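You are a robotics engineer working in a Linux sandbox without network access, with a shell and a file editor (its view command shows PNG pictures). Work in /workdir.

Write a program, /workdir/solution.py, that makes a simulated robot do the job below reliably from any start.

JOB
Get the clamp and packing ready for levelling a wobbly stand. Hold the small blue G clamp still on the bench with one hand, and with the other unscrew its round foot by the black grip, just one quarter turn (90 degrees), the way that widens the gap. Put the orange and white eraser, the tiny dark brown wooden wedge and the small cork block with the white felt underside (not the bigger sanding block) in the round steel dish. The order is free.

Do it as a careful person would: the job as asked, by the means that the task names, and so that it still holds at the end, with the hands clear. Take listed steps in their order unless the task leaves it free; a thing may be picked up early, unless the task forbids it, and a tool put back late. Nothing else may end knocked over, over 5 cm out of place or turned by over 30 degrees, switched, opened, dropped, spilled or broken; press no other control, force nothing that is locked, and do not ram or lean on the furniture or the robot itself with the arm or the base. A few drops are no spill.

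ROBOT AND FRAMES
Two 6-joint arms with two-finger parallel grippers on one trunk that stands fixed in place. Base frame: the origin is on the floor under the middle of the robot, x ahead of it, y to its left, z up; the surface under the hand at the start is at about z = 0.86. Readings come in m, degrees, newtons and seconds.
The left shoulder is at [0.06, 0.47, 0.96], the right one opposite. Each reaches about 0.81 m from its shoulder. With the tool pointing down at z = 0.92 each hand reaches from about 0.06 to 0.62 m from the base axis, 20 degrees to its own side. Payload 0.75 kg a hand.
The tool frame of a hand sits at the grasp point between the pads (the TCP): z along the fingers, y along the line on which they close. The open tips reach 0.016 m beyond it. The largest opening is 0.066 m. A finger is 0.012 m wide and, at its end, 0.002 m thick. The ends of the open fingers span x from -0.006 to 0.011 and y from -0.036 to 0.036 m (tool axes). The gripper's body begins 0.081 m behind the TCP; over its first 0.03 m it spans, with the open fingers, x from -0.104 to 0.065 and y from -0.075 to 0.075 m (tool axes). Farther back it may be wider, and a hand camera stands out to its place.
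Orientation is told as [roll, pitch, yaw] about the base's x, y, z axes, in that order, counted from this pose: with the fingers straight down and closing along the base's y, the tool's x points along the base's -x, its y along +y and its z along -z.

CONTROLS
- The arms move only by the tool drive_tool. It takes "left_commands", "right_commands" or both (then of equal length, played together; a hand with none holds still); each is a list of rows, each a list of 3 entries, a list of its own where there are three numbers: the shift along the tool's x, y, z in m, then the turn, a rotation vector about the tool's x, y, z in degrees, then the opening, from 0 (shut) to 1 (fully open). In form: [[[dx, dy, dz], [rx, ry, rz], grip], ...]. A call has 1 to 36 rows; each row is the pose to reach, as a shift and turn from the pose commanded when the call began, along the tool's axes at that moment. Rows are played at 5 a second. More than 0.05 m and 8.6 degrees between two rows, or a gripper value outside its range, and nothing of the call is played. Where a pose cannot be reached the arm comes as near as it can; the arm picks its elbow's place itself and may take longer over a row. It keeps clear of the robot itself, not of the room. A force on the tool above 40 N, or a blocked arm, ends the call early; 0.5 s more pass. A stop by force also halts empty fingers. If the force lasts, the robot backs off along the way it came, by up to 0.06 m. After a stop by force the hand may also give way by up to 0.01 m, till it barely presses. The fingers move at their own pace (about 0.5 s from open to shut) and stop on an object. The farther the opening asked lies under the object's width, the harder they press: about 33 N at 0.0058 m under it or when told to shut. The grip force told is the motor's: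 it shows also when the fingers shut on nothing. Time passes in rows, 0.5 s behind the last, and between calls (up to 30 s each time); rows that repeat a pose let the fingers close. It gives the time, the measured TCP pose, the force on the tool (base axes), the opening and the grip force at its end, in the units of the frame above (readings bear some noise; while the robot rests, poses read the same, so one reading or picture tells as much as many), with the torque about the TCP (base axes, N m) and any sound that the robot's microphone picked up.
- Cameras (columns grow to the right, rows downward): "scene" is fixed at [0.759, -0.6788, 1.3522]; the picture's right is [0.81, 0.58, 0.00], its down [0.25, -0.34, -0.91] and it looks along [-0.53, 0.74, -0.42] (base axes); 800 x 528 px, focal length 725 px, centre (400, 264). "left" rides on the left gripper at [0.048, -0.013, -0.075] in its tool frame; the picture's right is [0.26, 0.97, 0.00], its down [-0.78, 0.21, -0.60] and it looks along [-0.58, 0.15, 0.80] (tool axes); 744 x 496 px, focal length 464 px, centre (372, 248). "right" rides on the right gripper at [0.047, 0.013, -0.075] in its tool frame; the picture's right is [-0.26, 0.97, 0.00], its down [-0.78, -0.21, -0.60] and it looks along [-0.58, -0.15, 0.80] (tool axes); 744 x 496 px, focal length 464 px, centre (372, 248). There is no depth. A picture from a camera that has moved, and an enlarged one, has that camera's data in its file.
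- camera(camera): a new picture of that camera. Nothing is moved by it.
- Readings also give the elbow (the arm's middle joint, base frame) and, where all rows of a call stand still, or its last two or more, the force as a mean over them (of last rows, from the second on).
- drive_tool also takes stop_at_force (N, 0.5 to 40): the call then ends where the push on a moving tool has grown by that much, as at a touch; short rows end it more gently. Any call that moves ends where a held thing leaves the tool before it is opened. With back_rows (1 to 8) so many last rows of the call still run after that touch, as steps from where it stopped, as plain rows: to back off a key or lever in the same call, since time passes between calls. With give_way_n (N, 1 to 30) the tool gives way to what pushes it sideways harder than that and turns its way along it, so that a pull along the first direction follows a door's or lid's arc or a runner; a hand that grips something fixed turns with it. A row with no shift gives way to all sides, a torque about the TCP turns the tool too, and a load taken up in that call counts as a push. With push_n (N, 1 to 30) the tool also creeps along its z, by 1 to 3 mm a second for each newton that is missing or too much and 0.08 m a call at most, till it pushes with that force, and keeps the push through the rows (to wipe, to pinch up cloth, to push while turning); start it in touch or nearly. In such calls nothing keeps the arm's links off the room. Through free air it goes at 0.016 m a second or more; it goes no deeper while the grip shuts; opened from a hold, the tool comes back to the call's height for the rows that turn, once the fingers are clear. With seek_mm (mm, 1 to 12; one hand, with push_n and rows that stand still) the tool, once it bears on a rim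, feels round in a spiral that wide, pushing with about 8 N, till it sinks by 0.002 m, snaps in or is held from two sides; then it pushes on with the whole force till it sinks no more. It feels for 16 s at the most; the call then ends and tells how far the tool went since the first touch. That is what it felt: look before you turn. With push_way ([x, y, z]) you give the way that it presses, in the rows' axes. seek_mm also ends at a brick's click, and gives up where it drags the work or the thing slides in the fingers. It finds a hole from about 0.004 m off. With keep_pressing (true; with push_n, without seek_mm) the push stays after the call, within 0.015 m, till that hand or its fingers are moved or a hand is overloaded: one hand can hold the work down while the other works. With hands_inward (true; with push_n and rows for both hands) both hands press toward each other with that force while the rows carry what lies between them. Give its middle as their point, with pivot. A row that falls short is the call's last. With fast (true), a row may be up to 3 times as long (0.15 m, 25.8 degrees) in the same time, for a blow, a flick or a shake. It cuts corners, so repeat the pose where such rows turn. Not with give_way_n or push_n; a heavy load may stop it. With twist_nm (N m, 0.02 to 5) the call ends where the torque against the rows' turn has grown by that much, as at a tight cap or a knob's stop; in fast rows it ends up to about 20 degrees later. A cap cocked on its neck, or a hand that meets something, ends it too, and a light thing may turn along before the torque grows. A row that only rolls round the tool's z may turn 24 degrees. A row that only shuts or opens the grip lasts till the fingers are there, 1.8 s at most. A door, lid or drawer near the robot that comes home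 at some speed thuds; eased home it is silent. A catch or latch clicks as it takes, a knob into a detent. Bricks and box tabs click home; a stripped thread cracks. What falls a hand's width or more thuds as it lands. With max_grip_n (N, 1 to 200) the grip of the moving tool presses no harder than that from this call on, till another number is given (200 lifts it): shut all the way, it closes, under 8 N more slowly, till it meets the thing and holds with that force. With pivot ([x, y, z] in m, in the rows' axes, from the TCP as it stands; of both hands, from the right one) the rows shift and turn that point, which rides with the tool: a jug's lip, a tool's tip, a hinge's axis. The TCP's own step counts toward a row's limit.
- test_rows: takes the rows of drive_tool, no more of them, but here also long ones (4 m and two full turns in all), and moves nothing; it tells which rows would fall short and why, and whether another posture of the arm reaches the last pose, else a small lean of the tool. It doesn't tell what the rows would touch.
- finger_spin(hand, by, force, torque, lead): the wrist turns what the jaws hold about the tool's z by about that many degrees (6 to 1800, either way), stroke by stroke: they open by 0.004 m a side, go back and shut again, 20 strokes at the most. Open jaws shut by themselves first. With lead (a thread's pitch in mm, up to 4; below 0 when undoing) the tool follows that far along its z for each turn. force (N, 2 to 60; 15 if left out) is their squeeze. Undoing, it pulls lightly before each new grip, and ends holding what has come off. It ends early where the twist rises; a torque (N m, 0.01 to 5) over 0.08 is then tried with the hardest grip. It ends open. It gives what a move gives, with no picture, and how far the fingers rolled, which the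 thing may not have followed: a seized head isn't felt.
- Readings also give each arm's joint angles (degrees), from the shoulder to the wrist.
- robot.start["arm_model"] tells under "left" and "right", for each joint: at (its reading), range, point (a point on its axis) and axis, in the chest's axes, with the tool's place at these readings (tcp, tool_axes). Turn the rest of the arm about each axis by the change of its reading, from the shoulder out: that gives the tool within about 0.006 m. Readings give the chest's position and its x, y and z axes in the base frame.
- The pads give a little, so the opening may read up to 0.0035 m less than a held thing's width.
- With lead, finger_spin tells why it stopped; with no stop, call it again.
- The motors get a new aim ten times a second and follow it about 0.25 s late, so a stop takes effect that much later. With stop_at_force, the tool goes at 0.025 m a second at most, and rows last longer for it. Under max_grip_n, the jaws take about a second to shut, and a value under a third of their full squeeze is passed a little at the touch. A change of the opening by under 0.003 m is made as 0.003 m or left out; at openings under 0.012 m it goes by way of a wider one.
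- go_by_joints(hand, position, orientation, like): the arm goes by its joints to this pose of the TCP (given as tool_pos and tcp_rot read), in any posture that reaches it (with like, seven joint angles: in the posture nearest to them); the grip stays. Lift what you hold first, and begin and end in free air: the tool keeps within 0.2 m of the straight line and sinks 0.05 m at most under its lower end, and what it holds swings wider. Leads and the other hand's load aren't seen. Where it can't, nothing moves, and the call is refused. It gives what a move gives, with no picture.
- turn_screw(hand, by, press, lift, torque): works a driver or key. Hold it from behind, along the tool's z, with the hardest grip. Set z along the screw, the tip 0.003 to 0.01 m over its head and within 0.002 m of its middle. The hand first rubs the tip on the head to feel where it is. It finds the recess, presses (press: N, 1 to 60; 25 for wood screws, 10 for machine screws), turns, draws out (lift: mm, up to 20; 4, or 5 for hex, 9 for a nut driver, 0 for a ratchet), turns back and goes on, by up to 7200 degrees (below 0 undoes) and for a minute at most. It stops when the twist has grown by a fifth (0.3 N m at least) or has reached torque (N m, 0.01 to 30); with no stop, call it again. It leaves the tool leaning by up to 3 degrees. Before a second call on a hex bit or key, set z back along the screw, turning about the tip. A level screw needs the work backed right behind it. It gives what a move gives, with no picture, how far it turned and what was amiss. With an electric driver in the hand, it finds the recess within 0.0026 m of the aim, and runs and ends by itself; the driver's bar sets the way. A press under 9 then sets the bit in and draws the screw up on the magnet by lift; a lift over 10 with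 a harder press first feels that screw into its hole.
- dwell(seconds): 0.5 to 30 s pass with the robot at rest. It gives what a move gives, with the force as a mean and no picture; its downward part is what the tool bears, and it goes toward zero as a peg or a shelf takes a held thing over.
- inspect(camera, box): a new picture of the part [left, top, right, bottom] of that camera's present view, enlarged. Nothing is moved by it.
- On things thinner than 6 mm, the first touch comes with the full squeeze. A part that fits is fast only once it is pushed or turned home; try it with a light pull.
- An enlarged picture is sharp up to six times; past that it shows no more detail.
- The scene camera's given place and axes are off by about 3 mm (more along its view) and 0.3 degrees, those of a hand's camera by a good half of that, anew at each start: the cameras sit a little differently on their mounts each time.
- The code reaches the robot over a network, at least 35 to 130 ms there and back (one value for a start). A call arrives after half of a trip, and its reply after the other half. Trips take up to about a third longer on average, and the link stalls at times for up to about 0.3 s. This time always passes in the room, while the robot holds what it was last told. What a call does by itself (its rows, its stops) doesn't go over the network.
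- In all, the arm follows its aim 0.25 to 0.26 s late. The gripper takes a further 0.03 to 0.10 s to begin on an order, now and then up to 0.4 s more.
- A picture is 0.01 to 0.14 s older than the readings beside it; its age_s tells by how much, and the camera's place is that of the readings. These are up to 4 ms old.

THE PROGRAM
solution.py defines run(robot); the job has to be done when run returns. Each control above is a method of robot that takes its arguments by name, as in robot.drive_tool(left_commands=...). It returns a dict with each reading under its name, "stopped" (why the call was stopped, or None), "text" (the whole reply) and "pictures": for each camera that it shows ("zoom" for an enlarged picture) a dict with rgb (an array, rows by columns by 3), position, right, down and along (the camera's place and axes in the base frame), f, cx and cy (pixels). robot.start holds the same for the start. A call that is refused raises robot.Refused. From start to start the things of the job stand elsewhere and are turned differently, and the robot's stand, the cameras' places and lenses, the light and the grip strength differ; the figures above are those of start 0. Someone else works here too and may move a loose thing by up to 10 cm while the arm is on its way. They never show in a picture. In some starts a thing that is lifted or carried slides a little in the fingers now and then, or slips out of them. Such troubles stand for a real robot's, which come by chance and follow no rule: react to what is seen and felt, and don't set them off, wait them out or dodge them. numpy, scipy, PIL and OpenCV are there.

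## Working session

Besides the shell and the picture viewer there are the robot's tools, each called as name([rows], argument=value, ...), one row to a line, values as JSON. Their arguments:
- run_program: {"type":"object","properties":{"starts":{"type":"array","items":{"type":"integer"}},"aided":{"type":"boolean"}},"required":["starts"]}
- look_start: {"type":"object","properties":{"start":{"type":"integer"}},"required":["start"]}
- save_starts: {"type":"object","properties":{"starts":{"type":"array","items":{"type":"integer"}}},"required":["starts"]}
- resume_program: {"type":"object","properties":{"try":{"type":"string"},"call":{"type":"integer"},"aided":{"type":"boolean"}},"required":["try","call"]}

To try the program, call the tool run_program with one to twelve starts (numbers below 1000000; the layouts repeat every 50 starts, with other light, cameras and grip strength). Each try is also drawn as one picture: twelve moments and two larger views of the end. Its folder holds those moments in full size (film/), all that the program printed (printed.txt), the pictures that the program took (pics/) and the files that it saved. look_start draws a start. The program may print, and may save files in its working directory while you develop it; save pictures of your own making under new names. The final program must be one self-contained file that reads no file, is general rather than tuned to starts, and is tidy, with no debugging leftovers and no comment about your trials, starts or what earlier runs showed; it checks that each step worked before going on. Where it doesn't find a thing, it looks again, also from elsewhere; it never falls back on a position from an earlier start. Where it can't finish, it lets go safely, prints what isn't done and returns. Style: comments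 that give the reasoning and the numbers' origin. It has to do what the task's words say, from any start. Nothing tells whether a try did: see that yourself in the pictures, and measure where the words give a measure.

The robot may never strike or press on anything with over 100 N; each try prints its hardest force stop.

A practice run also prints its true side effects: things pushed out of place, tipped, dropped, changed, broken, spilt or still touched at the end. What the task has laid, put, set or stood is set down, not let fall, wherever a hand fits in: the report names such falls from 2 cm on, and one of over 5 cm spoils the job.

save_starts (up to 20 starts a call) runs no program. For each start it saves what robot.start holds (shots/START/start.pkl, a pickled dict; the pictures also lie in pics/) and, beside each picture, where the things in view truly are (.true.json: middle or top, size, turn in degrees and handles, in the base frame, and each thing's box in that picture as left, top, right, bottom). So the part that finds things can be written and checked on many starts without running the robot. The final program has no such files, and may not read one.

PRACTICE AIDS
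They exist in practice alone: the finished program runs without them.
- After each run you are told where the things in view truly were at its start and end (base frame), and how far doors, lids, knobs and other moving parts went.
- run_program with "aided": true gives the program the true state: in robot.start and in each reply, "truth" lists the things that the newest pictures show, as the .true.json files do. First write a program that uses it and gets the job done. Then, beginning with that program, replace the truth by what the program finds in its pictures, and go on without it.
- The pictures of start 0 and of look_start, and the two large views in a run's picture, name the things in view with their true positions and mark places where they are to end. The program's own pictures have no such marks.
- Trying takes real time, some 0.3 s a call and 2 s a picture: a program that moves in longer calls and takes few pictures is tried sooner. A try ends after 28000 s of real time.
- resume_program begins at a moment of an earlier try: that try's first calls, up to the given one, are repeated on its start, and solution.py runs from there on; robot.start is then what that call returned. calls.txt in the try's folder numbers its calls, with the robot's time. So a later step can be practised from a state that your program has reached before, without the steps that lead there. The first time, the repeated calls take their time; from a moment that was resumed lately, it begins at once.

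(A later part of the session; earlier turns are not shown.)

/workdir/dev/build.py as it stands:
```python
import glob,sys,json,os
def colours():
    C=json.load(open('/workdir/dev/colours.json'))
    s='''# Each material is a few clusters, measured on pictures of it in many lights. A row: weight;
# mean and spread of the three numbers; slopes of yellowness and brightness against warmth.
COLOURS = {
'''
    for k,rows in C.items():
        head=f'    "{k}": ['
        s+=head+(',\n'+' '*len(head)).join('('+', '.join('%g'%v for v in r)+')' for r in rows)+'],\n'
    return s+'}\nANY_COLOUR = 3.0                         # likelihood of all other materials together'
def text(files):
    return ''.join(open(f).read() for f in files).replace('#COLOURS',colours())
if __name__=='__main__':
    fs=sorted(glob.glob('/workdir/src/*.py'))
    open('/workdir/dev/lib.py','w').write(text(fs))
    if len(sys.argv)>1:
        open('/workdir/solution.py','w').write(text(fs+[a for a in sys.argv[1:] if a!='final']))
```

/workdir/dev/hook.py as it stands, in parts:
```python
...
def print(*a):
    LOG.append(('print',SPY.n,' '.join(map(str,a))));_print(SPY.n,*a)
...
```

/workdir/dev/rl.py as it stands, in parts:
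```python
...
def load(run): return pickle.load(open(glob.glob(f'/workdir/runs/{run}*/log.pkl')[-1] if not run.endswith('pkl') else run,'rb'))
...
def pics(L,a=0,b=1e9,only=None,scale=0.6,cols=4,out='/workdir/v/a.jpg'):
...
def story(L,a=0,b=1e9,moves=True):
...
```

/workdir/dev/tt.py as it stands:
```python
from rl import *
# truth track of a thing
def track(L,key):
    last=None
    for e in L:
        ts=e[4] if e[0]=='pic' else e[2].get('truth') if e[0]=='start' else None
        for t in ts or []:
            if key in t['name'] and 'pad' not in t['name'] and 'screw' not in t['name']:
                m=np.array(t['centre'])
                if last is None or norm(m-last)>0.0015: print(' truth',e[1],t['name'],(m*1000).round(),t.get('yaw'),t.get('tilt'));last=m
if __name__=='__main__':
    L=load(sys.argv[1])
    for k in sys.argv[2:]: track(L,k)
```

run_program(starts=[150,155,156,158,160,163,165,168,169,171,174,177], aided=true)

```text
start 150: the program ran to its end; ended at 280 s after 170 calls; force stops 1, the hardest at 40 N; side effects: none; picture: runs/026_start150/film.png
truly, at the start (base frame, m): small G clamp middle [0.415, 0.012, 0.872], turned -90.0 degrees; small G clamp screw middle [0.39, -0.084, 0.872], turned to 0.0 degrees (shut -4320.0, open 2880.0); eraser middle [0.559, 0.183, 0.866], turned -162.0 degrees; steel parts dish middle [0.55, -0.026, 0.881], turned -171.0 degrees; mahogany wedge middle [0.481, 0.371, 0.87], turned 148.0 degrees; felt-faced cork rubbing block middle [0.338, -0.262, 0.876], turned -141.0 degrees; small G clamp pad middle [0.39, 0.011, 0.872], slid to 0.0 (shut -0.036, open 0.024); maple headstock veneer middle [0.595, -0.22, 0.861], turned -93.0 degrees; middle bench drawer middle [0.453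, -0.2, 0.731], slid to 0.0 (shut 0.0, open 0.34)
truly, at the end (base frame, m): small G clamp middle [0.419, 0.013, 0.872], turned -89.0 degrees; small G clamp screw middle [0.395, -0.084, 0.872], turned to 90.6 degrees (shut -4320.0, open 2880.0); eraser middle [0.537, -0.061, 0.88], turned 154.0 degrees; steel parts dish middle [0.55, -0.026, 0.881], turned -171.0 degrees; mahogany wedge middle [0.583, -0.026, 0.884], turned 89.0 degrees; felt-faced cork rubbing block middle [0.539, -0.005, 0.89], turned -123.0 degrees; slotted rosewood fingerboard middle [0.31, 0.55, 0.863], turned -90.0 degrees; mahogany block middle [0.6, 0.51, 0.872], turned -116.0 degrees; maple headstock veneer middle [0.595, -0.22, 0.861], turned -93.0 degrees; cavity cover template middle [0.544, -0.65, 0.862], turned -90.0 degrees; vernier caliper middle [0.562, -0.642, 0.866], turned -106.0 degrees; black pickup bobbin middle [0.67, 0.38, 0.867], turned -74.0 degrees
truly, parts that move: small G clamp screw turns from -4320 (shut) to 2880 (open) degrees: 0 at the start, 0 to 90.6 on the way, 90.6 at the end; small G clamp pad slides from -36 (shut) to 24 (open) mm: 0 at the start, 0 to 0.8 on the way, 0.8 at the end; middle bench drawer slides from 0 (shut) to 340 (open) mm: 0 at the start, 0 to 0 on the way, 0 at the end; left bench drawer slides from 0 (shut) to 340 (open) mm: 0 at the start, 0 to 0 on the way, 0 at the end; winder speed dial turns from 0 (shut) to 180 (open) degrees: 0 at the start, 0 to 0 on the way, 0 at the end; counter reset key slides from 0 (shut) to 2 (open) mm: -0 at the start, -0 to -0 on the way, -0 at the end; polarity switch turns from -28 (shut) to 28 (open) degrees: -28 at the start, -28 to -28 on the way, -28 at the end; caliper slider slides from 0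 (shut) to 110 (open) mm: -0 at the start, -0 to -0 on the way, -0 at the end
calls 170 sim 280 real 471

start 155: the program ran to its end; ended at 294 s after 194 calls; force stops 2, the hardest at 40 N; side effects: none; picture: runs/026_start155/film.png
truly, at the start (base frame, m): small G clamp middle [0.415, -0.038, 0.872], turned -90.0 degrees; small G clamp screw middle [0.39, -0.134, 0.872], turned to 0.0 degrees (shut -4320.0, open 2880.0); eraser middle [0.586, 0.194, 0.866], turned 86.0 degrees; steel parts dish middle [0.55, -0.06, 0.881], turned -90.0 degrees; mahogany wedge middle [0.437, 0.087, 0.87], turned 64.0 degrees; felt-faced cork rubbing block middle [0.33, -0.081, 0.876], turned 88.0 degrees; small G clamp pad middle [0.39, -0.039, 0.872], slid to 0.0 (shut -0.036, open 0.024); maple headstock veneer middle [0.595, -0.27, 0.861], turned -93.0 degrees
truly, at the end (base frame, m): small G clamp middle [0.417, -0.038, 0.872], turned -90.0 degrees; small G clamp screw middle [0.391, -0.134, 0.872], turned to 89.8 degrees (shut -4320.0, open 2880.0); eraser middle [0.578, -0.038, 0.88], turned 114.0 degrees; steel parts dish middle [0.55, -0.06, 0.881], turned -90.0 degrees; mahogany wedge middle [0.536, -0.025, 0.884], turned 113.0 degrees; felt-faced cork rubbing block middle [0.542, -0.078, 0.89], turned 20.0 degrees; slotted rosewood fingerboard middle [0.31, 0.5, 0.863], turned -90.0 degrees; mahogany block middle [0.6, 0.46, 0.872], turned -116.0 degrees; maple headstock veneer middle [0.595, -0.27, 0.861], turned -93.0 degrees; maple block middle [0.595, 0.6, 0.872], turned -73.0 degrees; small G clamp pad middle [0.392, -0.04, 0.872], slid to 0.0007 (shut -0.036, open 0.024); caliper slider middle [0.584, -0.639, 0.867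], slid to -0.0 (shut 0.0, open 0.11); black pickup bobbin middle [0.67, 0.33, 0.867], turned -74.0 degrees; cavity cover template middle [0.545, -0.7, 0.862], turned -90.0 degrees
truly, parts that move: small G clamp screw turns from -4320 (shut) to 2880 (open) degrees: 0 at the start, -0.2 to 89.8 on the way, 89.8 at the end; small G clamp pad slides from -36 (shut) to 24 (open) mm: 0 at the start, 0 to 0.7 on the way, 0.7 at the end; left bench drawer slides from 0 (shut) to 340 (open) mm: 0 at the start, 0 to 0 on the way, 0 at the end; glue pot dial turns from 0 (shut) to 180 (open) degrees: 0 at the start, 0 to 0 on the way, 0 at the end; caliper slider slides from 0 (shut) to 110 (open) mm: -0 at the start, -0 to -0 on the way, -0 at the end
calls 194 sim 294 real 541

start 156: the program ran to its end; ended at 277 s after 175 calls; force stops 0; side effects: none; picture: runs/026_start156/film.png
truly, at the start (base frame, m): small G clamp middle [0.415, 0.012, 0.872], turned -90.0 degrees; small G clamp screw middle [0.39, -0.084, 0.872], turned to 0.0 degrees (shut -4320.0, open 2880.0); eraser middle [0.571, 0.155, 0.866], turned 90.0 degrees; steel parts dish middle [0.55, -0.01, 0.881], turned -90.0 degrees; mahogany wedge middle [0.489, 0.22, 0.87], turned 58.0 degrees; felt-faced cork rubbing block middle [0.296, -0.053, 0.876], turned 58.0 degrees; small G clamp pad middle [0.39, 0.011, 0.872], slid to 0.0 (shut -0.036, open 0.024); maple headstock veneer middle [0.595, -0.22, 0.861], turned -93.0 degrees
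truly, at the end (base frame, m): small G clamp middle [0.415, 0.012, 0.872], turned -90.0 degrees; small G clamp screw middle [0.39, -0.085, 0.872], turned to 90.7 degrees (shut -4320.0, open 2880.0); eraser middle [0.563, 0.04, 0.88], turned 99.0 degrees; steel parts dish middle [0.528, 0.036, 0.881], turned -90.0 degrees; mahogany wedge middle [0.528, -0.003, 0.884], turned 159.0 degrees; felt-faced cork rubbing block middle [0.522, 0.054, 0.89], turned 90.0 degrees; slotted rosewood fingerboard middle [0.31, 0.55, 0.863], turned -90.0 degrees; mahogany block middle [0.6, 0.51, 0.872], turned -116.0 degrees; maple headstock veneer middle [0.595, -0.22, 0.861], turned -93.0 degrees; cavity cover template middle [0.545, -0.65, 0.862], turned -90.0 degrees; vernier caliper middle [0.562, -0.642, 0.866], turned -106.0 degrees; black pickup bobbin middle [0.67, 0.38, 0.867], turned -74.0 degrees; maple block middle [0.595, 0.65, 0.872], turned -73.0 degrees
truly, parts that move: small G clamp screw turns from -4320 (shut) to 2880 (open) degrees: 0 at the start, 0 to 90.7 on the way, 90.7 at the end; small G clamp pad slides from -36 (shut) to 24 (open) mm: 0 at the start, 0 to 0.8 on the way, 0.8 at the end; left bench drawer slides from 0 (shut) to 340 (open) mm: 0 at the start, 0 to 0 on the way, 0 at the end; caliper slider slides from 0 (shut) to 110 (open) mm: -0 at the start, -0 to -0 on the way, -0 at the end; glue pot dial turns from 0 (shut) to 180 (open) degrees: 0 at the start, 0 to 0 on the way, 0 at the end; drill table clamp turns from 0 (shut) to 95 (open) degrees: 95 at the start, 95 to 95 on the way, 95 at the end
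18 the dish has moved
calls 175 sim 277 real 485

start 158: the program ran to its end; ended at 293 s after 190 calls; force stops 0; side effects: none; picture: runs/026_start158/film.png
truly, at the start (base frame, m): small G clamp middle [0.415, -0.038, 0.872], turned -90.0 degrees; small G clamp screw middle [0.39, -0.134, 0.872], turned to 0.0 degrees (shut -4320.0, open 2880.0); eraser middle [0.538, 0.065, 0.866], turned -83.0 degrees; steel parts dish middle [0.55, -0.088, 0.881], turned -81.0 degrees; mahogany wedge middle [0.424, 0.33, 0.87], turned -133.0 degrees; felt-faced cork rubbing block middle [0.323, -0.154, 0.876], turned -64.0 degrees; small G clamp pad middle [0.39, -0.039, 0.872], slid to 0.0 (shut -0.036, open 0.024); maple headstock veneer middle [0.595, -0.27, 0.861], turned -93.0 degrees; middle bench drawer middle [0.453, -0.25, 0.731], slid to 0.0 (shut 0.0, open 0.34)
truly, at the end (base frame, m): small G clamp middle [0.418, -0.039, 0.872], turned -89.0 degrees; small G clamp screw middle [0.394, -0.136, 0.872], turned to 90.2 degrees (shut -4320.0, open 2880.0); eraser middle [0.586, -0.069, 0.88], turned -63.0 degrees; steel parts dish middle [0.55, -0.088, 0.881], turned -81.0 degrees; mahogany wedge middle [0.544, -0.057, 0.884], turned 130.0 degrees; felt-faced cork rubbing block middle [0.548, -0.115, 0.89], turned -3.0 degrees; slotted rosewood fingerboard middle [0.31, 0.5, 0.863], turned -90.0 degrees; mahogany block middle [0.6, 0.46, 0.872], turned -116.0 degrees; maple headstock veneer middle [0.595, -0.27, 0.861], turned -93.0 degrees; maple block middle [0.595, 0.6, 0.872], turned -73.0 degrees; small G clamp pad middle [0.393, -0.041, 0.872], slid to 0.0008 (shut -0.036, open 0.024); caliper slider middle [0.584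, -0.639, 0.867], slid to -0.0 (shut 0.0, open 0.11); black pickup bobbin middle [0.67, 0.33, 0.867], turned -74.0 degrees; cavity cover template middle [0.544, -0.7, 0.862], turned -90.0 degrees
truly, parts that move: small G clamp screw turns from -4320 (shut) to 2880 (open) degrees: 0 at the start, 0 to 90.2 on the way, 90.2 at the end; small G clamp pad slides from -36 (shut) to 24 (open) mm: 0 at the start, 0 to 0.8 on the way, 0.8 at the end; middle bench drawer slides from 0 (shut) to 340 (open) mm: 0 at the start, 0 to 0 on the way, 0 at the end; left bench drawer slides from 0 (shut) to 340 (open) mm: 0 at the start, 0 to 0 on the way, 0 at the end; glue pot dial turns from 0 (shut) to 180 (open) degrees: 0 at the start, 0 to 0 on the way, 0 at the end; caliper slider slides from 0 (shut) to 110 (open) mm: -0 at the start, -0 to -0 on the way, -0 at the end
calls 190 sim 293 real 531

start 160: the program ran to its end; ended at 266 s after 177 calls; force stops 1, the hardest at 40 N; side effects: none; picture: runs/026_start160/film.png
truly, at the start (base frame, m): small G clamp middle [0.415, 0.012, 0.872], turned -90.0 degrees; small G clamp screw middle [0.39, -0.084, 0.872], turned to 0.0 degrees (shut -4320.0, open 2880.0); eraser middle [0.574, 0.152, 0.866], turned -127.0 degrees; steel parts dish middle [0.548, -0.019, 0.881], turned 179.0 degrees; mahogany wedge middle [0.32, 0.205, 0.87], turned -72.0 degrees; felt-faced cork rubbing block middle [0.342, -0.278, 0.876], turned 61.0 degrees; small G clamp pad middle [0.39, 0.011, 0.872], slid to 0.0 (shut -0.036, open 0.024); maple headstock veneer middle [0.595, -0.22, 0.861], turned -93.0 degrees
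truly, at the end (base frame, m): small G clamp middle [0.416, 0.01, 0.872], turned -90.0 degrees; small G clamp screw middle [0.39, -0.087, 0.872], turned to 90.8 degrees (shut -4320.0, open 2880.0); eraser middle [0.532, -0.052, 0.88], turned 151.0 degrees; steel parts dish middle [0.548, -0.019, 0.881], turned 179.0 degrees; mahogany wedge middle [0.583, -0.016, 0.884], turned -83.0 degrees; felt-faced cork rubbing block middle [0.537, 0.002, 0.89], turned 61.0 degrees; slotted rosewood fingerboard middle [0.31, 0.55, 0.863], turned -90.0 degrees; caliper slider middle [0.584, -0.589, 0.867], slid to -0.0 (shut 0.0, open 0.11); maple headstock veneer middle [0.595, -0.22, 0.861], turned -93.0 degrees; cavity cover template middle [0.545, -0.65, 0.862], turned -90.0 degrees; vernier caliper middle [0.562, -0.642, 0.866], turned -106.0 degrees
truly, parts that move: small G clamp screw turns from -4320 (shut) to 2880 (open) degrees: 0 at the start, 0 to 90.8 on the way, 90.8 at the end; small G clamp pad slides from -36 (shut) to 24 (open) mm: 0 at the start, 0 to 0.8 on the way, 0.8 at the end; left bench drawer slides from 0 (shut) to 340 (open) mm: 0 at the start, 0 to 0 on the way, 0 at the end; caliper slider slides from 0 (shut) to 110 (open) mm: -0 at the start, -0 to -0 on the way, -0 at the end; middle bench drawer slides from 0 (shut) to 340 (open) mm: 0 at the start, 0 to 0 on the way, 0 at the end; drill table clamp turns from 0 (shut) to 95 (open) degrees: 95 at the start, 95 to 95 on the way, 95 at the end; winder speed dial turns from 0 (shut) to 180 (open) degrees: 0 at the start, 0 to 0 on the way, 0 at the end
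calls 177 sim 266 real 482

start 163: the program ran to its end; ended at 282 s after 176 calls; force stops 0; side effects: none; picture: runs/026_start163/film.png
truly, at the start (base frame, m): small G clamp middle [0.355, -0.051, 0.872], turned -68.0 degrees; small G clamp screw middle [0.368, -0.149, 0.872], turned to 0.0 degrees (shut -4320.0, open 2880.0); eraser middle [0.652, 0.097, 0.866], turned -23.0 degrees; steel parts dish middle [0.501, 0.043, 0.881], turned -90.0 degrees; mahogany wedge middle [0.392, 0.344, 0.87], turned -36.0 degrees; felt-faced cork rubbing block middle [0.324, -0.344, 0.876], turned -106.0 degrees; small G clamp pad middle [0.332, -0.061, 0.872], slid to 0.0 (shut -0.036, open 0.024); maple headstock veneer middle [0.545, -0.27, 0.861], turned -93.0 degrees; glue brush middle [0.65, -0.229, 0.867], turned -77.0 degrees; sponge middle [0.64, -0.04, 0.876]
truly, at the end (base frame, m): small G clamp middle [0.355, -0.051, 0.872], turned -68.0 degrees; small G clamp screw middle [0.368, -0.15, 0.872], turned to 90.2 degrees (shut -4320.0, open 2880.0); eraser middle [0.467, 0.03, 0.88], turned -66.0 degrees; steel parts dish middle [0.501, 0.043, 0.881], turned -90.0 degrees; mahogany wedge middle [0.501, 0.079, 0.884], turned -1.0 degrees; felt-faced cork rubbing block middle [0.52, 0.036, 0.89], turned -151.0 degrees; slotted rosewood fingerboard middle [0.26, 0.5, 0.863], turned -90.0 degrees; mahogany block middle [0.55, 0.46, 0.872], turned -116.0 degrees; maple headstock veneer middle [0.545, -0.27, 0.861], turned -93.0 degrees; small G clamp pad middle [0.333, -0.062, 0.872], slid to 0.0008 (shut -0.036, open 0.024); black pickup bobbin middle [0.62, 0.33, 0.867], turned -74.0 degrees; caliper slider middle [0.534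, -0.639, 0.867], slid to -0.0 (shut 0.0, open 0.11); cavity cover template middle [0.495, -0.7, 0.862], turned -90.0 degrees; vernier caliper middle [0.512, -0.692, 0.866], turned -106.0 degrees; black humbucker pickup middle [0.67, -0.43, 0.869], turned -69.0 degrees; cream pickup bobbin middle [0.67, 0.325, 0.867], turned -111.0 degrees
truly, parts that move: small G clamp screw turns from -4320 (shut) to 2880 (open) degrees: 0 at the start, 0 to 90.2 on the way, 90.2 at the end; small G clamp pad slides from -36 (shut) to 24 (open) mm: 0 at the start, 0 to 0.8 on the way, 0.8 at the end; winder speed dial turns from 0 (shut) to 180 (open) degrees: 0 at the start, 0 to 0 on the way, 0 at the end; caliper slider slides from 0 (shut) to 110 (open) mm: -0 at the start, -0 to -0 on the way, -0 at the end; winder platter turns from 0 (shut) to 360 (open) degrees: 0 at the start, 0 to 0 on the way, 0 at the end; counter reset key slides from 0 (shut) to 2 (open) mm: -0 at the start, -0 to -0 on the way, -0 at the end; drill table clamp turns from 0 (shut) to 95 (open) degrees: 95 at the start, 95 to 95 on the way, 95 at the end
calls 176 sim 282 real 495

start 165: the program ran to its end; ended at 275 s after 171 calls; force stops 0; side effects: none; picture: runs/026_start165/film.png
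truly, at the start (base frame, m): small G clamp middle [0.452, 0.029, 0.872], turned -101.0 degrees; small G clamp screw middle [0.41, -0.061, 0.872], turned to 0.0 degrees (shut -4320.0, open 2880.0); eraser middle [0.602, 0.13, 0.866], turned 96.0 degrees; steel parts dish middle [0.6, -0.01, 0.881], turned -90.0 degrees; mahogany wedge middle [0.403, 0.259, 0.87], turned -103.0 degrees; felt-faced cork rubbing block middle [0.532, -0.184, 0.876], turned 74.0 degrees; small G clamp pad middle [0.427, 0.033, 0.872], slid to 0.0 (shut -0.036, open 0.024); middle bench drawer middle [0.503, -0.2, 0.731], slid to 0.0 (shut 0.0, open 0.34)
truly, at the end (base frame, m): small G clamp middle [0.453, 0.031, 0.872], turned -100.0 degrees; small G clamp screw middle [0.411, -0.06, 0.872], turned to 89.5 degrees (shut -4320.0, open 2880.0); eraser middle [0.585, -0.05, 0.88], turned 161.0 degrees; steel parts dish middle [0.6, -0.01, 0.881], turned -90.0 degrees; mahogany wedge middle [0.634, 0.004, 0.884], turned -63.0 degrees; felt-faced cork rubbing block middle [0.581, -0.005, 0.89], turned 1.0 degrees; slotted rosewood fingerboard middle [0.36, 0.55, 0.863], turned -90.0 degrees; small G clamp pad middle [0.429, 0.034, 0.872], slid to 0.0007 (shut -0.036, open 0.024); cavity cover template middle [0.594, -0.65, 0.862], turned -90.0 degrees
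truly, parts that move: small G clamp screw turns from -4320 (shut) to 2880 (open) degrees: 0 at the start, 0 to 89.5 on the way, 89.5 at the end; small G clamp pad slides from -36 (shut) to 24 (open) mm: 0 at the start, 0 to 0.7 on the way, 0.7 at the end; middle bench drawer slides from 0 (shut) to 340 (open) mm: 0 at the start, 0 to 0 on the way, 0 at the end; left bench drawer slides from 0 (shut) to 340 (open) mm: 0 at the start, 0 to 0 on the way, 0 at the end; caliper slider slides from 0 (shut) to 110 (open) mm: -0 at the start, -0 to -0 on the way, -0 at the end; glue pot dial turns from 0 (shut) to 180 (open) degrees: 0 at the start, 0 to 0 on the way, 0 at the end
calls 171 sim 275 real 464

start 168: the program ran to its end; ended at 323 s after 209 calls; force stops 0; side effects: none; picture: runs/026_start168/film.png
truly, at the start (base frame, m): small G clamp middle [0.415, 0.012, 0.872], turned -90.0 degrees; small G clamp screw middle [0.39, -0.084, 0.872], turned to 0.0 degrees (shut -4320.0, open 2880.0); eraser middle [0.65, 0.106, 0.866], turned 83.0 degrees; steel parts dish middle [0.541, 0.039, 0.881], turned 180.0 degrees; mahogany wedge middle [0.408, 0.286, 0.87], turned -72.0 degrees; felt-faced cork rubbing block middle [0.469, -0.222, 0.876], turned -53.0 degrees; small G clamp pad middle [0.39, 0.011, 0.872], slid to 0.0 (shut -0.036, open 0.024); maple headstock veneer middle [0.595, -0.22, 0.861], turned -93.0 degrees; middle bench drawer middle [0.453, -0.2, 0.731], slid to 0.0 (shut 0.0, open 0.34)
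truly, at the end (base frame, m): small G clamp middle [0.418, 0.011, 0.872], turned -90.0 degrees; small G clamp screw middle [0.393, -0.086, 0.872], turned to 89.8 degrees (shut -4320.0, open 2880.0); eraser middle [0.522, -0.067, 0.88], turned 154.0 degrees; steel parts dish middle [0.536, -0.036, 0.881], turned -179.0 degrees; mahogany wedge middle [0.573, -0.033, 0.884], turned -84.0 degrees; felt-faced cork rubbing block middle [0.525, -0.016, 0.89], turned 60.0 degrees; slotted rosewood fingerboard middle [0.31, 0.55, 0.863], turned -90.0 degrees; mahogany block middle [0.6, 0.51, 0.872], turned -116.0 degrees; maple headstock veneer middle [0.595, -0.22, 0.861], turned -93.0 degrees; cavity cover template middle [0.545, -0.65, 0.862], turned -90.0 degrees; vernier caliper middle [0.562, -0.642, 0.866], turned -106.0 degrees; black pickup bobbin middle [0.67, 0.38, 0.867], turned -74.0 degrees; maple block middle [0.595, 0.65, 0.872], turned -73.0 degrees
truly, parts that move: small G clamp screw turns from -4320 (shut) to 2880 (open) degrees: 0 at the start, 0 to 89.8 on the way, 89.8 at the end; small G clamp pad slides from -36 (shut) to 24 (open) mm: 0 at the start, 0 to 0.7 on the way, 0.7 at the end; middle bench drawer slides from 0 (shut) to 340 (open) mm: 0 at the start, 0 to 0 on the way, 0 at the end; winder speed dial turns from 0 (shut) to 180 (open) degrees: 0 at the start, 0 to 0 on the way, 0 at the end; caliper slider slides from 0 (shut) to 110 (open) mm: -0 at the start, -0 to -0 on the way, -0 at the end; glue pot dial turns from 0 (shut) to 180 (open) degrees: 0 at the start, 0 to 0 on the way, 0 at the end
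30 the dish has moved
calls 209 sim 323 real 588

start 169: the program ran to its end; ended at 331 s after 205 calls; force stops 5, the hardest at 40 N; side effects: none; picture: runs/026_start169/film.png
truly, at the start (base frame, m): small G clamp middle [0.459, 0.076, 0.872], turned -64.0 degrees; small G clamp screw middle [0.478, -0.021, 0.872], turned to 0.0 degrees (shut -4320.0, open 2880.0); eraser middle [0.618, 0.207, 0.866], turned 72.0 degrees; steel parts dish middle [0.6, 0.04, 0.881], turned -90.0 degrees; mahogany wedge middle [0.433, 0.228, 0.87], turned 130.0 degrees; felt-faced cork rubbing block middle [0.328, -0.154, 0.876], turned 174.0 degrees; small G clamp pad middle [0.437, 0.064, 0.872], slid to 0.0 (shut -0.036, open 0.024); middle bench drawer middle [0.503, -0.15, 0.731], slid to 0.0 (shut 0.0, open 0.34); maple headstock veneer middle [0.645, -0.17, 0.861], turned -93.0 degrees
truly, at the end (base frame, m): small G clamp middle [0.459, 0.078, 0.872], turned -65.0 degrees; small G clamp screw middle [0.476, -0.021, 0.872], turned to 88.5 degrees (shut -4320.0, open 2880.0); eraser middle [0.593, 0.007, 0.88], turned -176.0 degrees; steel parts dish middle [0.6, 0.04, 0.881], turned -90.0 degrees; mahogany wedge middle [0.63, 0.047, 0.884], turned 98.0 degrees; felt-faced cork rubbing block middle [0.582, 0.058, 0.89], turned -157.0 degrees; slotted rosewood fingerboard middle [0.36, 0.6, 0.863], turned -90.0 degrees; small G clamp pad middle [0.437, 0.065, 0.872], slid to 0.0007 (shut -0.036, open 0.024); cavity cover template middle [0.594, -0.6, 0.862], turned -90.0 degrees; caliper slider middle [0.634, -0.539, 0.867], slid to -0.0 (shut 0.0, open 0.11); vernier caliper middle [0.612, -0.592, 0.866], turned -106.0 degrees
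truly, parts that move: small G clamp screw turns from -4320 (shut) to 2880 (open) degrees: 0 at the start, 0 to 88.5 on the way, 88.5 at the end; small G clamp pad slides from -36 (shut) to 24 (open) mm: 0 at the start, 0 to 0.7 on the way, 0.7 at the end; middle bench drawer slides from 0 (shut) to 340 (open) mm: 0 at the start, 0 to 0 on the way, 0 at the end; left bench drawer slides from 0 (shut) to 340 (open) mm: 0 at the start, 0 to 0 on the way, 0 at the end; winder speed dial turns from 0 (shut) to 180 (open) degrees: 0 at the start, 0 to 0 on the way, 0 at the end; counter reset key slides from 0 (shut) to 2 (open) mm: -0 at the start, -0 to -0 on the way, -0 at the end; caliper slider slides from 0 (shut) to 110 (open) mm: -0 at the start, -0 to -0 on the way, -0 at the end; glue pot dial turns from 0 (shut) to 180 (open) degrees: 0 at the start, 0 to 0 on the way, 0 at the end
59 the wedge is out of sight
calls 205 sim 331 real 556

start 171: the program ran to its end; ended at 267 s after 171 calls; force stops 1, the hardest at 40 N; side effects: none; picture: runs/026_start171/film.png
truly, at the start (base frame, m): small G clamp middle [0.465, 0.012, 0.872], turned -90.0 degrees; small G clamp screw middle [0.44, -0.084, 0.872], turned to 0.0 degrees (shut -4320.0, open 2880.0); eraser middle [0.649, 0.206, 0.866], turned -167.0 degrees; steel parts dish middle [0.6, -0.01, 0.881], turned -90.0 degrees; mahogany wedge middle [0.477, 0.386, 0.87], turned 95.0 degrees; felt-faced cork rubbing block middle [0.402, -0.091, 0.876], turned 71.0 degrees; small G clamp pad middle [0.44, 0.011, 0.872], slid to 0.0 (shut -0.036, open 0.024); middle bench drawer middle [0.503, -0.2, 0.731], slid to 0.0 (shut 0.0, open 0.34)
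truly, at the end (base frame, m): small G clamp middle [0.467, 0.013, 0.872], turned -89.0 degrees; small G clamp screw middle [0.443, -0.083, 0.872], turned to 90.6 degrees (shut -4320.0, open 2880.0); eraser middle [0.636, 0.003, 0.88], turned 113.0 degrees; steel parts dish middle [0.6, -0.01, 0.881], turned -90.0 degrees; mahogany wedge middle [0.588, 0.025, 0.884], turned 119.0 degrees; felt-faced cork rubbing block middle [0.602, -0.027, 0.89], turned 24.0 degrees; slotted rosewood fingerboard middle [0.36, 0.55, 0.863], turned -90.0 degrees; mahogany block middle [0.65, 0.51, 0.872], turned -116.0 degrees; cavity cover template middle [0.595, -0.65, 0.862], turned -90.0 degrees
truly, parts that move: small G clamp screw turns from -4320 (shut) to 2880 (open) degrees: 0 at the start, -0.1 to 90.6 on the way, 90.6 at the end; small G clamp pad slides from -36 (shut) to 24 (open) mm: 0 at the start, 0 to 0.8 on the way, 0.8 at the end; middle bench drawer slides from 0 (shut) to 340 (open) mm: 0 at the start, 0 to 0 on the way, 0 at the end; left bench drawer slides from 0 (shut) to 340 (open) mm: 0 at the start, 0 to 0 on the way, 0 at the end; winder speed dial turns from 0 (shut) to 180 (open) degrees: 0 at the start, 0 to 0 on the way, 0 at the end; counter reset key slides from 0 (shut) to 2 (open) mm: -0 at the start, -0 to -0 on the way, -0 at the end; winder platter turns from 0 (shut) to 360 (open) degrees: 0 at the start, 0 to 0 on the way, 0 at the end; glue pot dial turns from 0 (shut) to 180 (open) degrees: 0 at the start, 0 to 0 on the way, 0 at the end
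calls 171 sim 267 real 455

start 174: the program ran to its end; ended at 276 s after 171 calls; force stops 0; side effects: none; picture: runs/026_start174/film.png
truly, at the start (base frame, m): small G clamp middle [0.415, 0.062, 0.872], turned -90.0 degrees; small G clamp screw middle [0.39, -0.034, 0.872], turned to 0.0 degrees (shut -4320.0, open 2880.0); eraser middle [0.576, 0.222, 0.866], turned 173.0 degrees; steel parts dish middle [0.552, 0.056, 0.881], turned 179.0 degrees; mahogany wedge middle [0.469, 0.366, 0.87], turned -147.0 degrees; felt-faced cork rubbing block middle [0.463, -0.146, 0.876], turned 104.0 degrees; small G clamp pad middle [0.39, 0.061, 0.872], slid to 0.0 (shut -0.036, open 0.024); maple headstock veneer middle [0.595, -0.17, 0.861], turned -93.0 degrees
truly, at the end (base frame, m): small G clamp middle [0.416, 0.061, 0.872], turned -90.0 degrees; small G clamp screw middle [0.391, -0.035, 0.872], turned to 89.9 degrees (shut -4320.0, open 2880.0); eraser middle [0.556, 0.021, 0.88], turned 179.0 degrees; steel parts dish middle [0.552, 0.056, 0.881], turned 179.0 degrees; mahogany wedge middle [0.58, 0.067, 0.884], turned 98.0 degrees; felt-faced cork rubbing block middle [0.536, 0.063, 0.89], turned 6.0 degrees; slotted rosewood fingerboard middle [0.31, 0.6, 0.863], turned -90.0 degrees; caliper slider middle [0.584, -0.539, 0.867], slid to -0.0 (shut 0.0, open 0.11); cavity cover template middle [0.545, -0.6, 0.862], turned -90.0 degrees; vernier caliper middle [0.562, -0.592, 0.866], turned -106.0 degrees; mahogany block middle [0.6, 0.56, 0.872], turned -116.0 degrees; small G clamp pad middle [0.391, 0.059, 0.872], slid to 0.0007 (shut -0.036, open 0.024); black pickup bobbin middle [0.67, 0.43, 0.867], turned -74.0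 degrees; maple headstock veneer middle [0.595, -0.17, 0.861], turned -93.0 degrees
truly, parts that move: small G clamp screw turns from -4320 (shut) to 2880 (open) degrees: 0 at the start, 0 to 89.9 on the way, 89.9 at the end; small G clamp pad slides from -36 (shut) to 24 (open) mm: 0 at the start, 0 to 0.7 on the way, 0.7 at the end; drill table clamp turns from 0 (shut) to 95 (open) degrees: 95 at the start, 95 to 95 on the way, 95 at the end; winder speed dial turns from 0 (shut) to 180 (open) degrees: 0 at the start, 0 to 0 on the way, 0 at the end; counter reset key slides from 0 (shut) to 2 (open) mm: -0 at the start, -0 to -0 on the way, -0 at the end; glue pot dial turns from 0 (shut) to 180 (open) degrees: 0 at the start, 0 to 0 on the way, 0 at the end; caliper slider slides from 0 (shut) to 110 (open) mm: -0 at the start, -0 to -0 on the way, -0 at the end
calls 171 sim 276 real 496

start 177: the program ran to its end; ended at 273 s after 178 calls; force stops 1, the hardest at 40 N; side effects: none; picture: runs/026_start177/film.png
truly, at the start (base frame, m): small G clamp middle [0.399, -0.032, 0.872], turned -91.0 degrees; small G clamp screw middle [0.372, -0.127, 0.872], turned to 0.0 degrees (shut -4320.0, open 2880.0); eraser middle [0.591, 0.165, 0.866], turned -138.0 degrees; steel parts dish middle [0.55, -0.06, 0.881], turned -90.0 degrees; mahogany wedge middle [0.507, 0.212, 0.87], turned 167.0 degrees; felt-faced cork rubbing block middle [0.348, -0.273, 0.876], turned -179.0 degrees; small G clamp pad middle [0.374, -0.032, 0.872], slid to 0.0 (shut -0.036, open 0.024); middle bench drawer middle [0.453, -0.25, 0.731], slid to 0.0 (shut 0.0, open 0.34); maple headstock veneer middle [0.595, -0.27, 0.861], turned -93.0 degrees
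truly, at the end (base frame, m): small G clamp middle [0.401, -0.029, 0.872], turned -91.0 degrees; small G clamp screw middle [0.374, -0.125, 0.872], turned to 93.8 degrees (shut -4320.0, open 2880.0); eraser middle [0.59, -0.046, 0.88], turned 111.0 degrees; steel parts dish middle [0.55, -0.06, 0.881], turned -90.0 degrees; mahogany wedge middle [0.542, -0.029, 0.884], turned 132.0 degrees; felt-faced cork rubbing block middle [0.549, -0.085, 0.89], turned 178.0 degrees; slotted rosewood fingerboard middle [0.31, 0.5, 0.863], turned -90.0 degrees; mahogany block middle [0.6, 0.46, 0.872], turned -116.0 degrees; maple headstock veneer middle [0.595, -0.27, 0.861], turned -93.0 degrees; maple block middle [0.595, 0.6, 0.872], turned -73.0 degrees; small G clamp pad middle [0.376, -0.03, 0.872], slid to 0.0008 (shut -0.036, open 0.024); caliper slider middle [0.584, -0.639, 0.867], slid to -0.0 (shut 0.0, open 0.11); black pickup bobbin middle [0.67, 0.33, 0.867], turned -74.0 degrees; cavity cover template middle [0.545, -0.7, 0.862], turned -90.0 degrees
truly, parts that move: small G clamp screw turns from -4320 (shut) to 2880 (open) degrees: 0 at the start, 0 to 93.8 on the way, 93.8 at the end; small G clamp pad slides from -36 (shut) to 24 (open) mm: 0 at the start, 0 to 0.8 on the way, 0.8 at the end; middle bench drawer slides from 0 (shut) to 340 (open) mm: 0 at the start, 0 to 0 on the way, 0 at the end; left bench drawer slides from 0 (shut) to 340 (open) mm: 0 at the start, 0 to 0 on the way, 0 at the end; winder speed dial turns from 0 (shut) to 180 (open) degrees: 0 at the start, 0 to 0 on the way, 0 at the end; glue pot dial turns from 0 (shut) to 180 (open) degrees: 0 at the start, 0 to 0 on the way, 0 at the end; caliper slider slides from 0 (shut) to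 110 (open) mm: -0 at the start, -0 to -0 on the way, -0 at the end
calls 178 sim 273 real 470
```

```bash
cd /workdir/dev; python - <<'EOF'
from tt import *
import glob
for r in sorted(glob.glob('/workdir/runs/02[56]_start*')):
    L=load(r.split('/')[-1])
    g=[e[2] for e in L if e[0]=='grip_angle']
    print(r.split('/')[-1],' '.join('%s/%.1f'%('--' if d['angle'] is None else '%.1f'%d['angle'],d['truth'] if d['truth'] is not None else -99) for d in g))
L=load('026_start169')
story(L,50,64)
track(L,'mahogany wedge')
pics(L,48,66,scale=0.5,cols=3)
EOF
```

```text
025_start102 -0.2/0.0 -0.2/0.0 -0.4/0.0 -0.4/0.0 22.3/22.1 45.3/45.8 67.6/68.0 89.1/89.9
025_start104 0.5/0.0 0.0/0.0 -0.1/0.0 -0.2/0.0 20.5/20.6 44.3/45.0 66.4/67.6 89.6/91.0
025_start109 0.5/0.0 0.0/0.0 0.1/0.0 -0.1/0.0 19.1/18.6 41.8/44.3 66.3/67.5 89.9/91.3
025_start111 1.3/0.0 0.9/0.0 0.6/0.0 0.3/0.0 18.8/17.5 44.0/45.9 62.8/61.6 79.2/78.5 89.0/89.9
025_start114 0.3/0.0 -0.5/0.0 -0.8/0.0 -1.0/0.0 21.2/21.8 43.7/44.3 66.9/67.0 88.2/89.0
025_start117 -0.0/0.0 -0.2/0.0 -0.2/0.0 -0.2/0.0 18.5/16.6 38.9/41.5 66.4/65.9 89.2/89.3
025_start120 -0.1/0.0 -0.5/0.0 -0.6/0.0 -0.7/0.0 21.8/22.1 43.5/44.6 65.8/67.1 92.1/92.9
025_start123 -0.4/0.0 -0.4/0.0 -0.2/0.0 -0.0/0.0 22.1/22.4 45.0/44.9 67.4/67.3 88.9/88.8
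025_start128 -2.6/0.0 -1.8/0.0 -1.7/0.0 -1.5/0.0 21.8/21.6 43.0/43.5 65.6/65.5 84.4/88.0 90.2/91.1
025_start133 -0.3/0.0 -0.6/0.0 -0.7/0.0 -0.9/0.0 21.7/21.7 45.1/45.9 66.7/66.9 88.8/89.7
025_start51 0.1/0.0 -0.2/0.0 -0.4/0.0 -0.4/0.0 22.4/22.1 43.9/44.2 66.5/66.4 89.1/89.5
025_start72 0.0/0.0 -0.3/0.0 -0.6/0.0 -0.7/0.0 21.5/22.4 43.7/44.9 67.1/67.7 88.6/90.0
026_start150 -0.2/0.0 -0.3/0.0 -0.4/0.0 -0.4/0.0 17.5/16.2 41.8/43.3 67.0/66.6 89.8/90.6
026_start155 0.2/0.0 -0.0/0.0 -0.1/0.0 -0.4/0.0 18.7/17.8 41.8/42.7 62.2/61.7 76.6/76.2 88.8/89.8
026_start156 0.1/0.0 -0.0/0.0 0.1/0.0 0.0/0.0 18.5/17.6 44.6/45.7 66.8/67.5 90.0/90.7
026_start158 -0.1/0.0 -0.3/0.0 -0.4/0.0 -0.5/0.0 18.1/17.0 42.8/44.6 61.7/60.8 80.0/80.3 89.2/90.2
026_start160 0.1/0.0 -0.2/0.0 -0.2/0.0 -0.3/0.0 20.7/20.8 44.9/46.2 66.6/67.0 89.6/90.8
026_start163 -0.1/0.0 -0.4/0.0 -0.6/0.0 -0.7/0.0 22.7/23.2 44.9/45.6 67.9/68.6 89.5/90.2
026_start165 -0.3/0.0 -0.6/0.0 -0.7/0.0 -0.7/0.0 21.6/22.2 43.9/45.0 66.5/66.8 88.4/89.5
026_start168 -0.3/-0.0 -0.5/-0.0 -0.5/-0.0 -0.6/-0.0 21.0/21.2 44.4/44.7 63.0/61.8 80.8/80.8 89.4/89.8
026_start169 -0.5/0.0 -0.6/0.0 -0.6/0.0 -0.6/0.0 22.6/22.7 41.8/43.6 67.7/67.1 86.5/88.5
026_start171 -0.0/0.0 -0.6/0.0 -1.1/0.0 -1.1/0.0 21.5/22.0 43.5/44.5 65.8/66.9 88.7/90.6
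026_start174 -0.6/0.0 -1.0/0.0 -1.0/0.0 -1.1/0.0 21.7/22.2 43.8/44.1 65.9/66.3 88.5/89.9
026_start177 -0.1/0.0 -0.1/0.0 -0.2/0.0 -0.3/0.0 21.0/21.2 44.6/45.6 65.3/65.0 92.8/93.8
50 l hover/swing 8 to [ 380.  232. 1012.] err [ 3.  -2.3 -2.7] 0.4
52 l pack/swing 11 to [581. 127. 970.] err [-1.5 -0.1  3. ] 0.1
55 l approach/swing 10 to [401. 258. 941.] err [ 2.2 -0.7  5. ] 0.9
57 l grip 36.0 -> 36.0 F 0.1 [13.1, -5.8, -1.1]
58 l approach/straight 4 to [419. 236. 906.] err [-0.3  1.3  0.8] 0.5
59 the wedge is out of sight
60 l rise/straight 3 to [418. 238. 960.] err [-1.6  1.3  1.4] 0.6
61 l hover/swing 12 to [ 485.   47. 1006.] err [-0.4  0.7 -3. ] 0.5
63 l hover/swing 8 to [ 383.  211. 1012.] err [ 1.  -4.7 -4.9] 0.6
 truth 0 mahogany wedge [433. 228. 870.] 130.0 0
 truth 59 mahogany wedge [349. 184. 870.] 118.0 0
 truth 78 mahogany wedge [352. 182. 933.] 118.0 0
 truth 80 mahogany wedge [631.  49. 933.] 98.0 23
 truth 87 mahogany wedge [630.  47. 884.] 98.0 0
```

View /workdir/v/a.jpg

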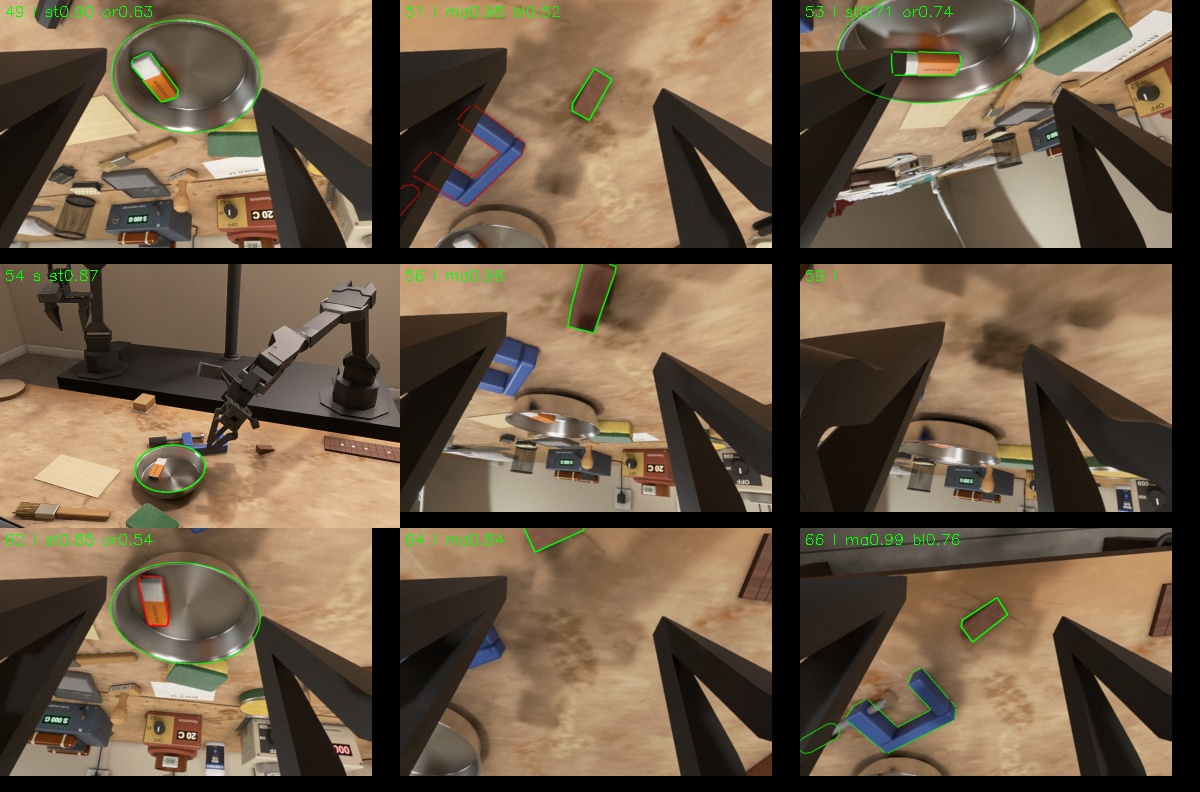

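```bash
cd /workdir/dev; python - <<'EOF'
from tt import *
L=load('026_start150')
track(L,'small G clamp')
EOF
cd /workdir; python dev/build.py final; grep -nE "open\(|pickle|truth|import os|import time|note\(" solution.py; python -c "import solution"; wc solution.py; md5sum solution.py; cp solution.py dev/final_1.py; head -24 solution.py; tail -5 solution.py
```

```text
 truth 0 small G clamp [415.  12. 872.] -90.0 0
 truth 135 small G clamp [417.  12. 872.] -90.0 0
 truth 164 small G clamp [419.  13. 872.] -89.0 0
607:        self.note(robot.start)
614:    def note(self, reply):
671:        self.note(reply)
 1542 10087 80472 solution.py
899feb1f364c64b4d4c33f2913108693  solution.py
"""Put the eraser, the wedge and the cork block in the steel dish, and unscrew the G clamp's
foot by a quarter turn while the other hand holds the clamp on the bench.

Things are found by their colours, and then located by laying a model's outline on a picture's
edges. The hands lie some millimetres and degrees off their readings, so the same fit also tells
where the hand truly is, and each grasp is corrected by a look from close by. A step is checked
by the fingers' opening and by the cameras. If it fails, any load is put back, the hands get
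clear, and the step begins anew with a fresh look.

Lengths are in m and angles in degrees unless a comment says otherwise. A pose is a 4 x 4 matrix.
"""
import collections
import contextlib
import itertools

import cv2
import numpy as np
from numpy.linalg import inv, norm
from scipy import ndimage
from scipy.spatial.transform import Rotation

# ------------------------------------------------------------------ kinematics
DOWN = np.diag([-1.0, 1.0, -1.0])        # tool axes at roll = pitch = yaw = 0
UP = np.array([0.0, 0.0, 1.0])
                  else f"the {thing.name} isn't seen in the dish")


def run(robot):
    Job(robot).run()
```

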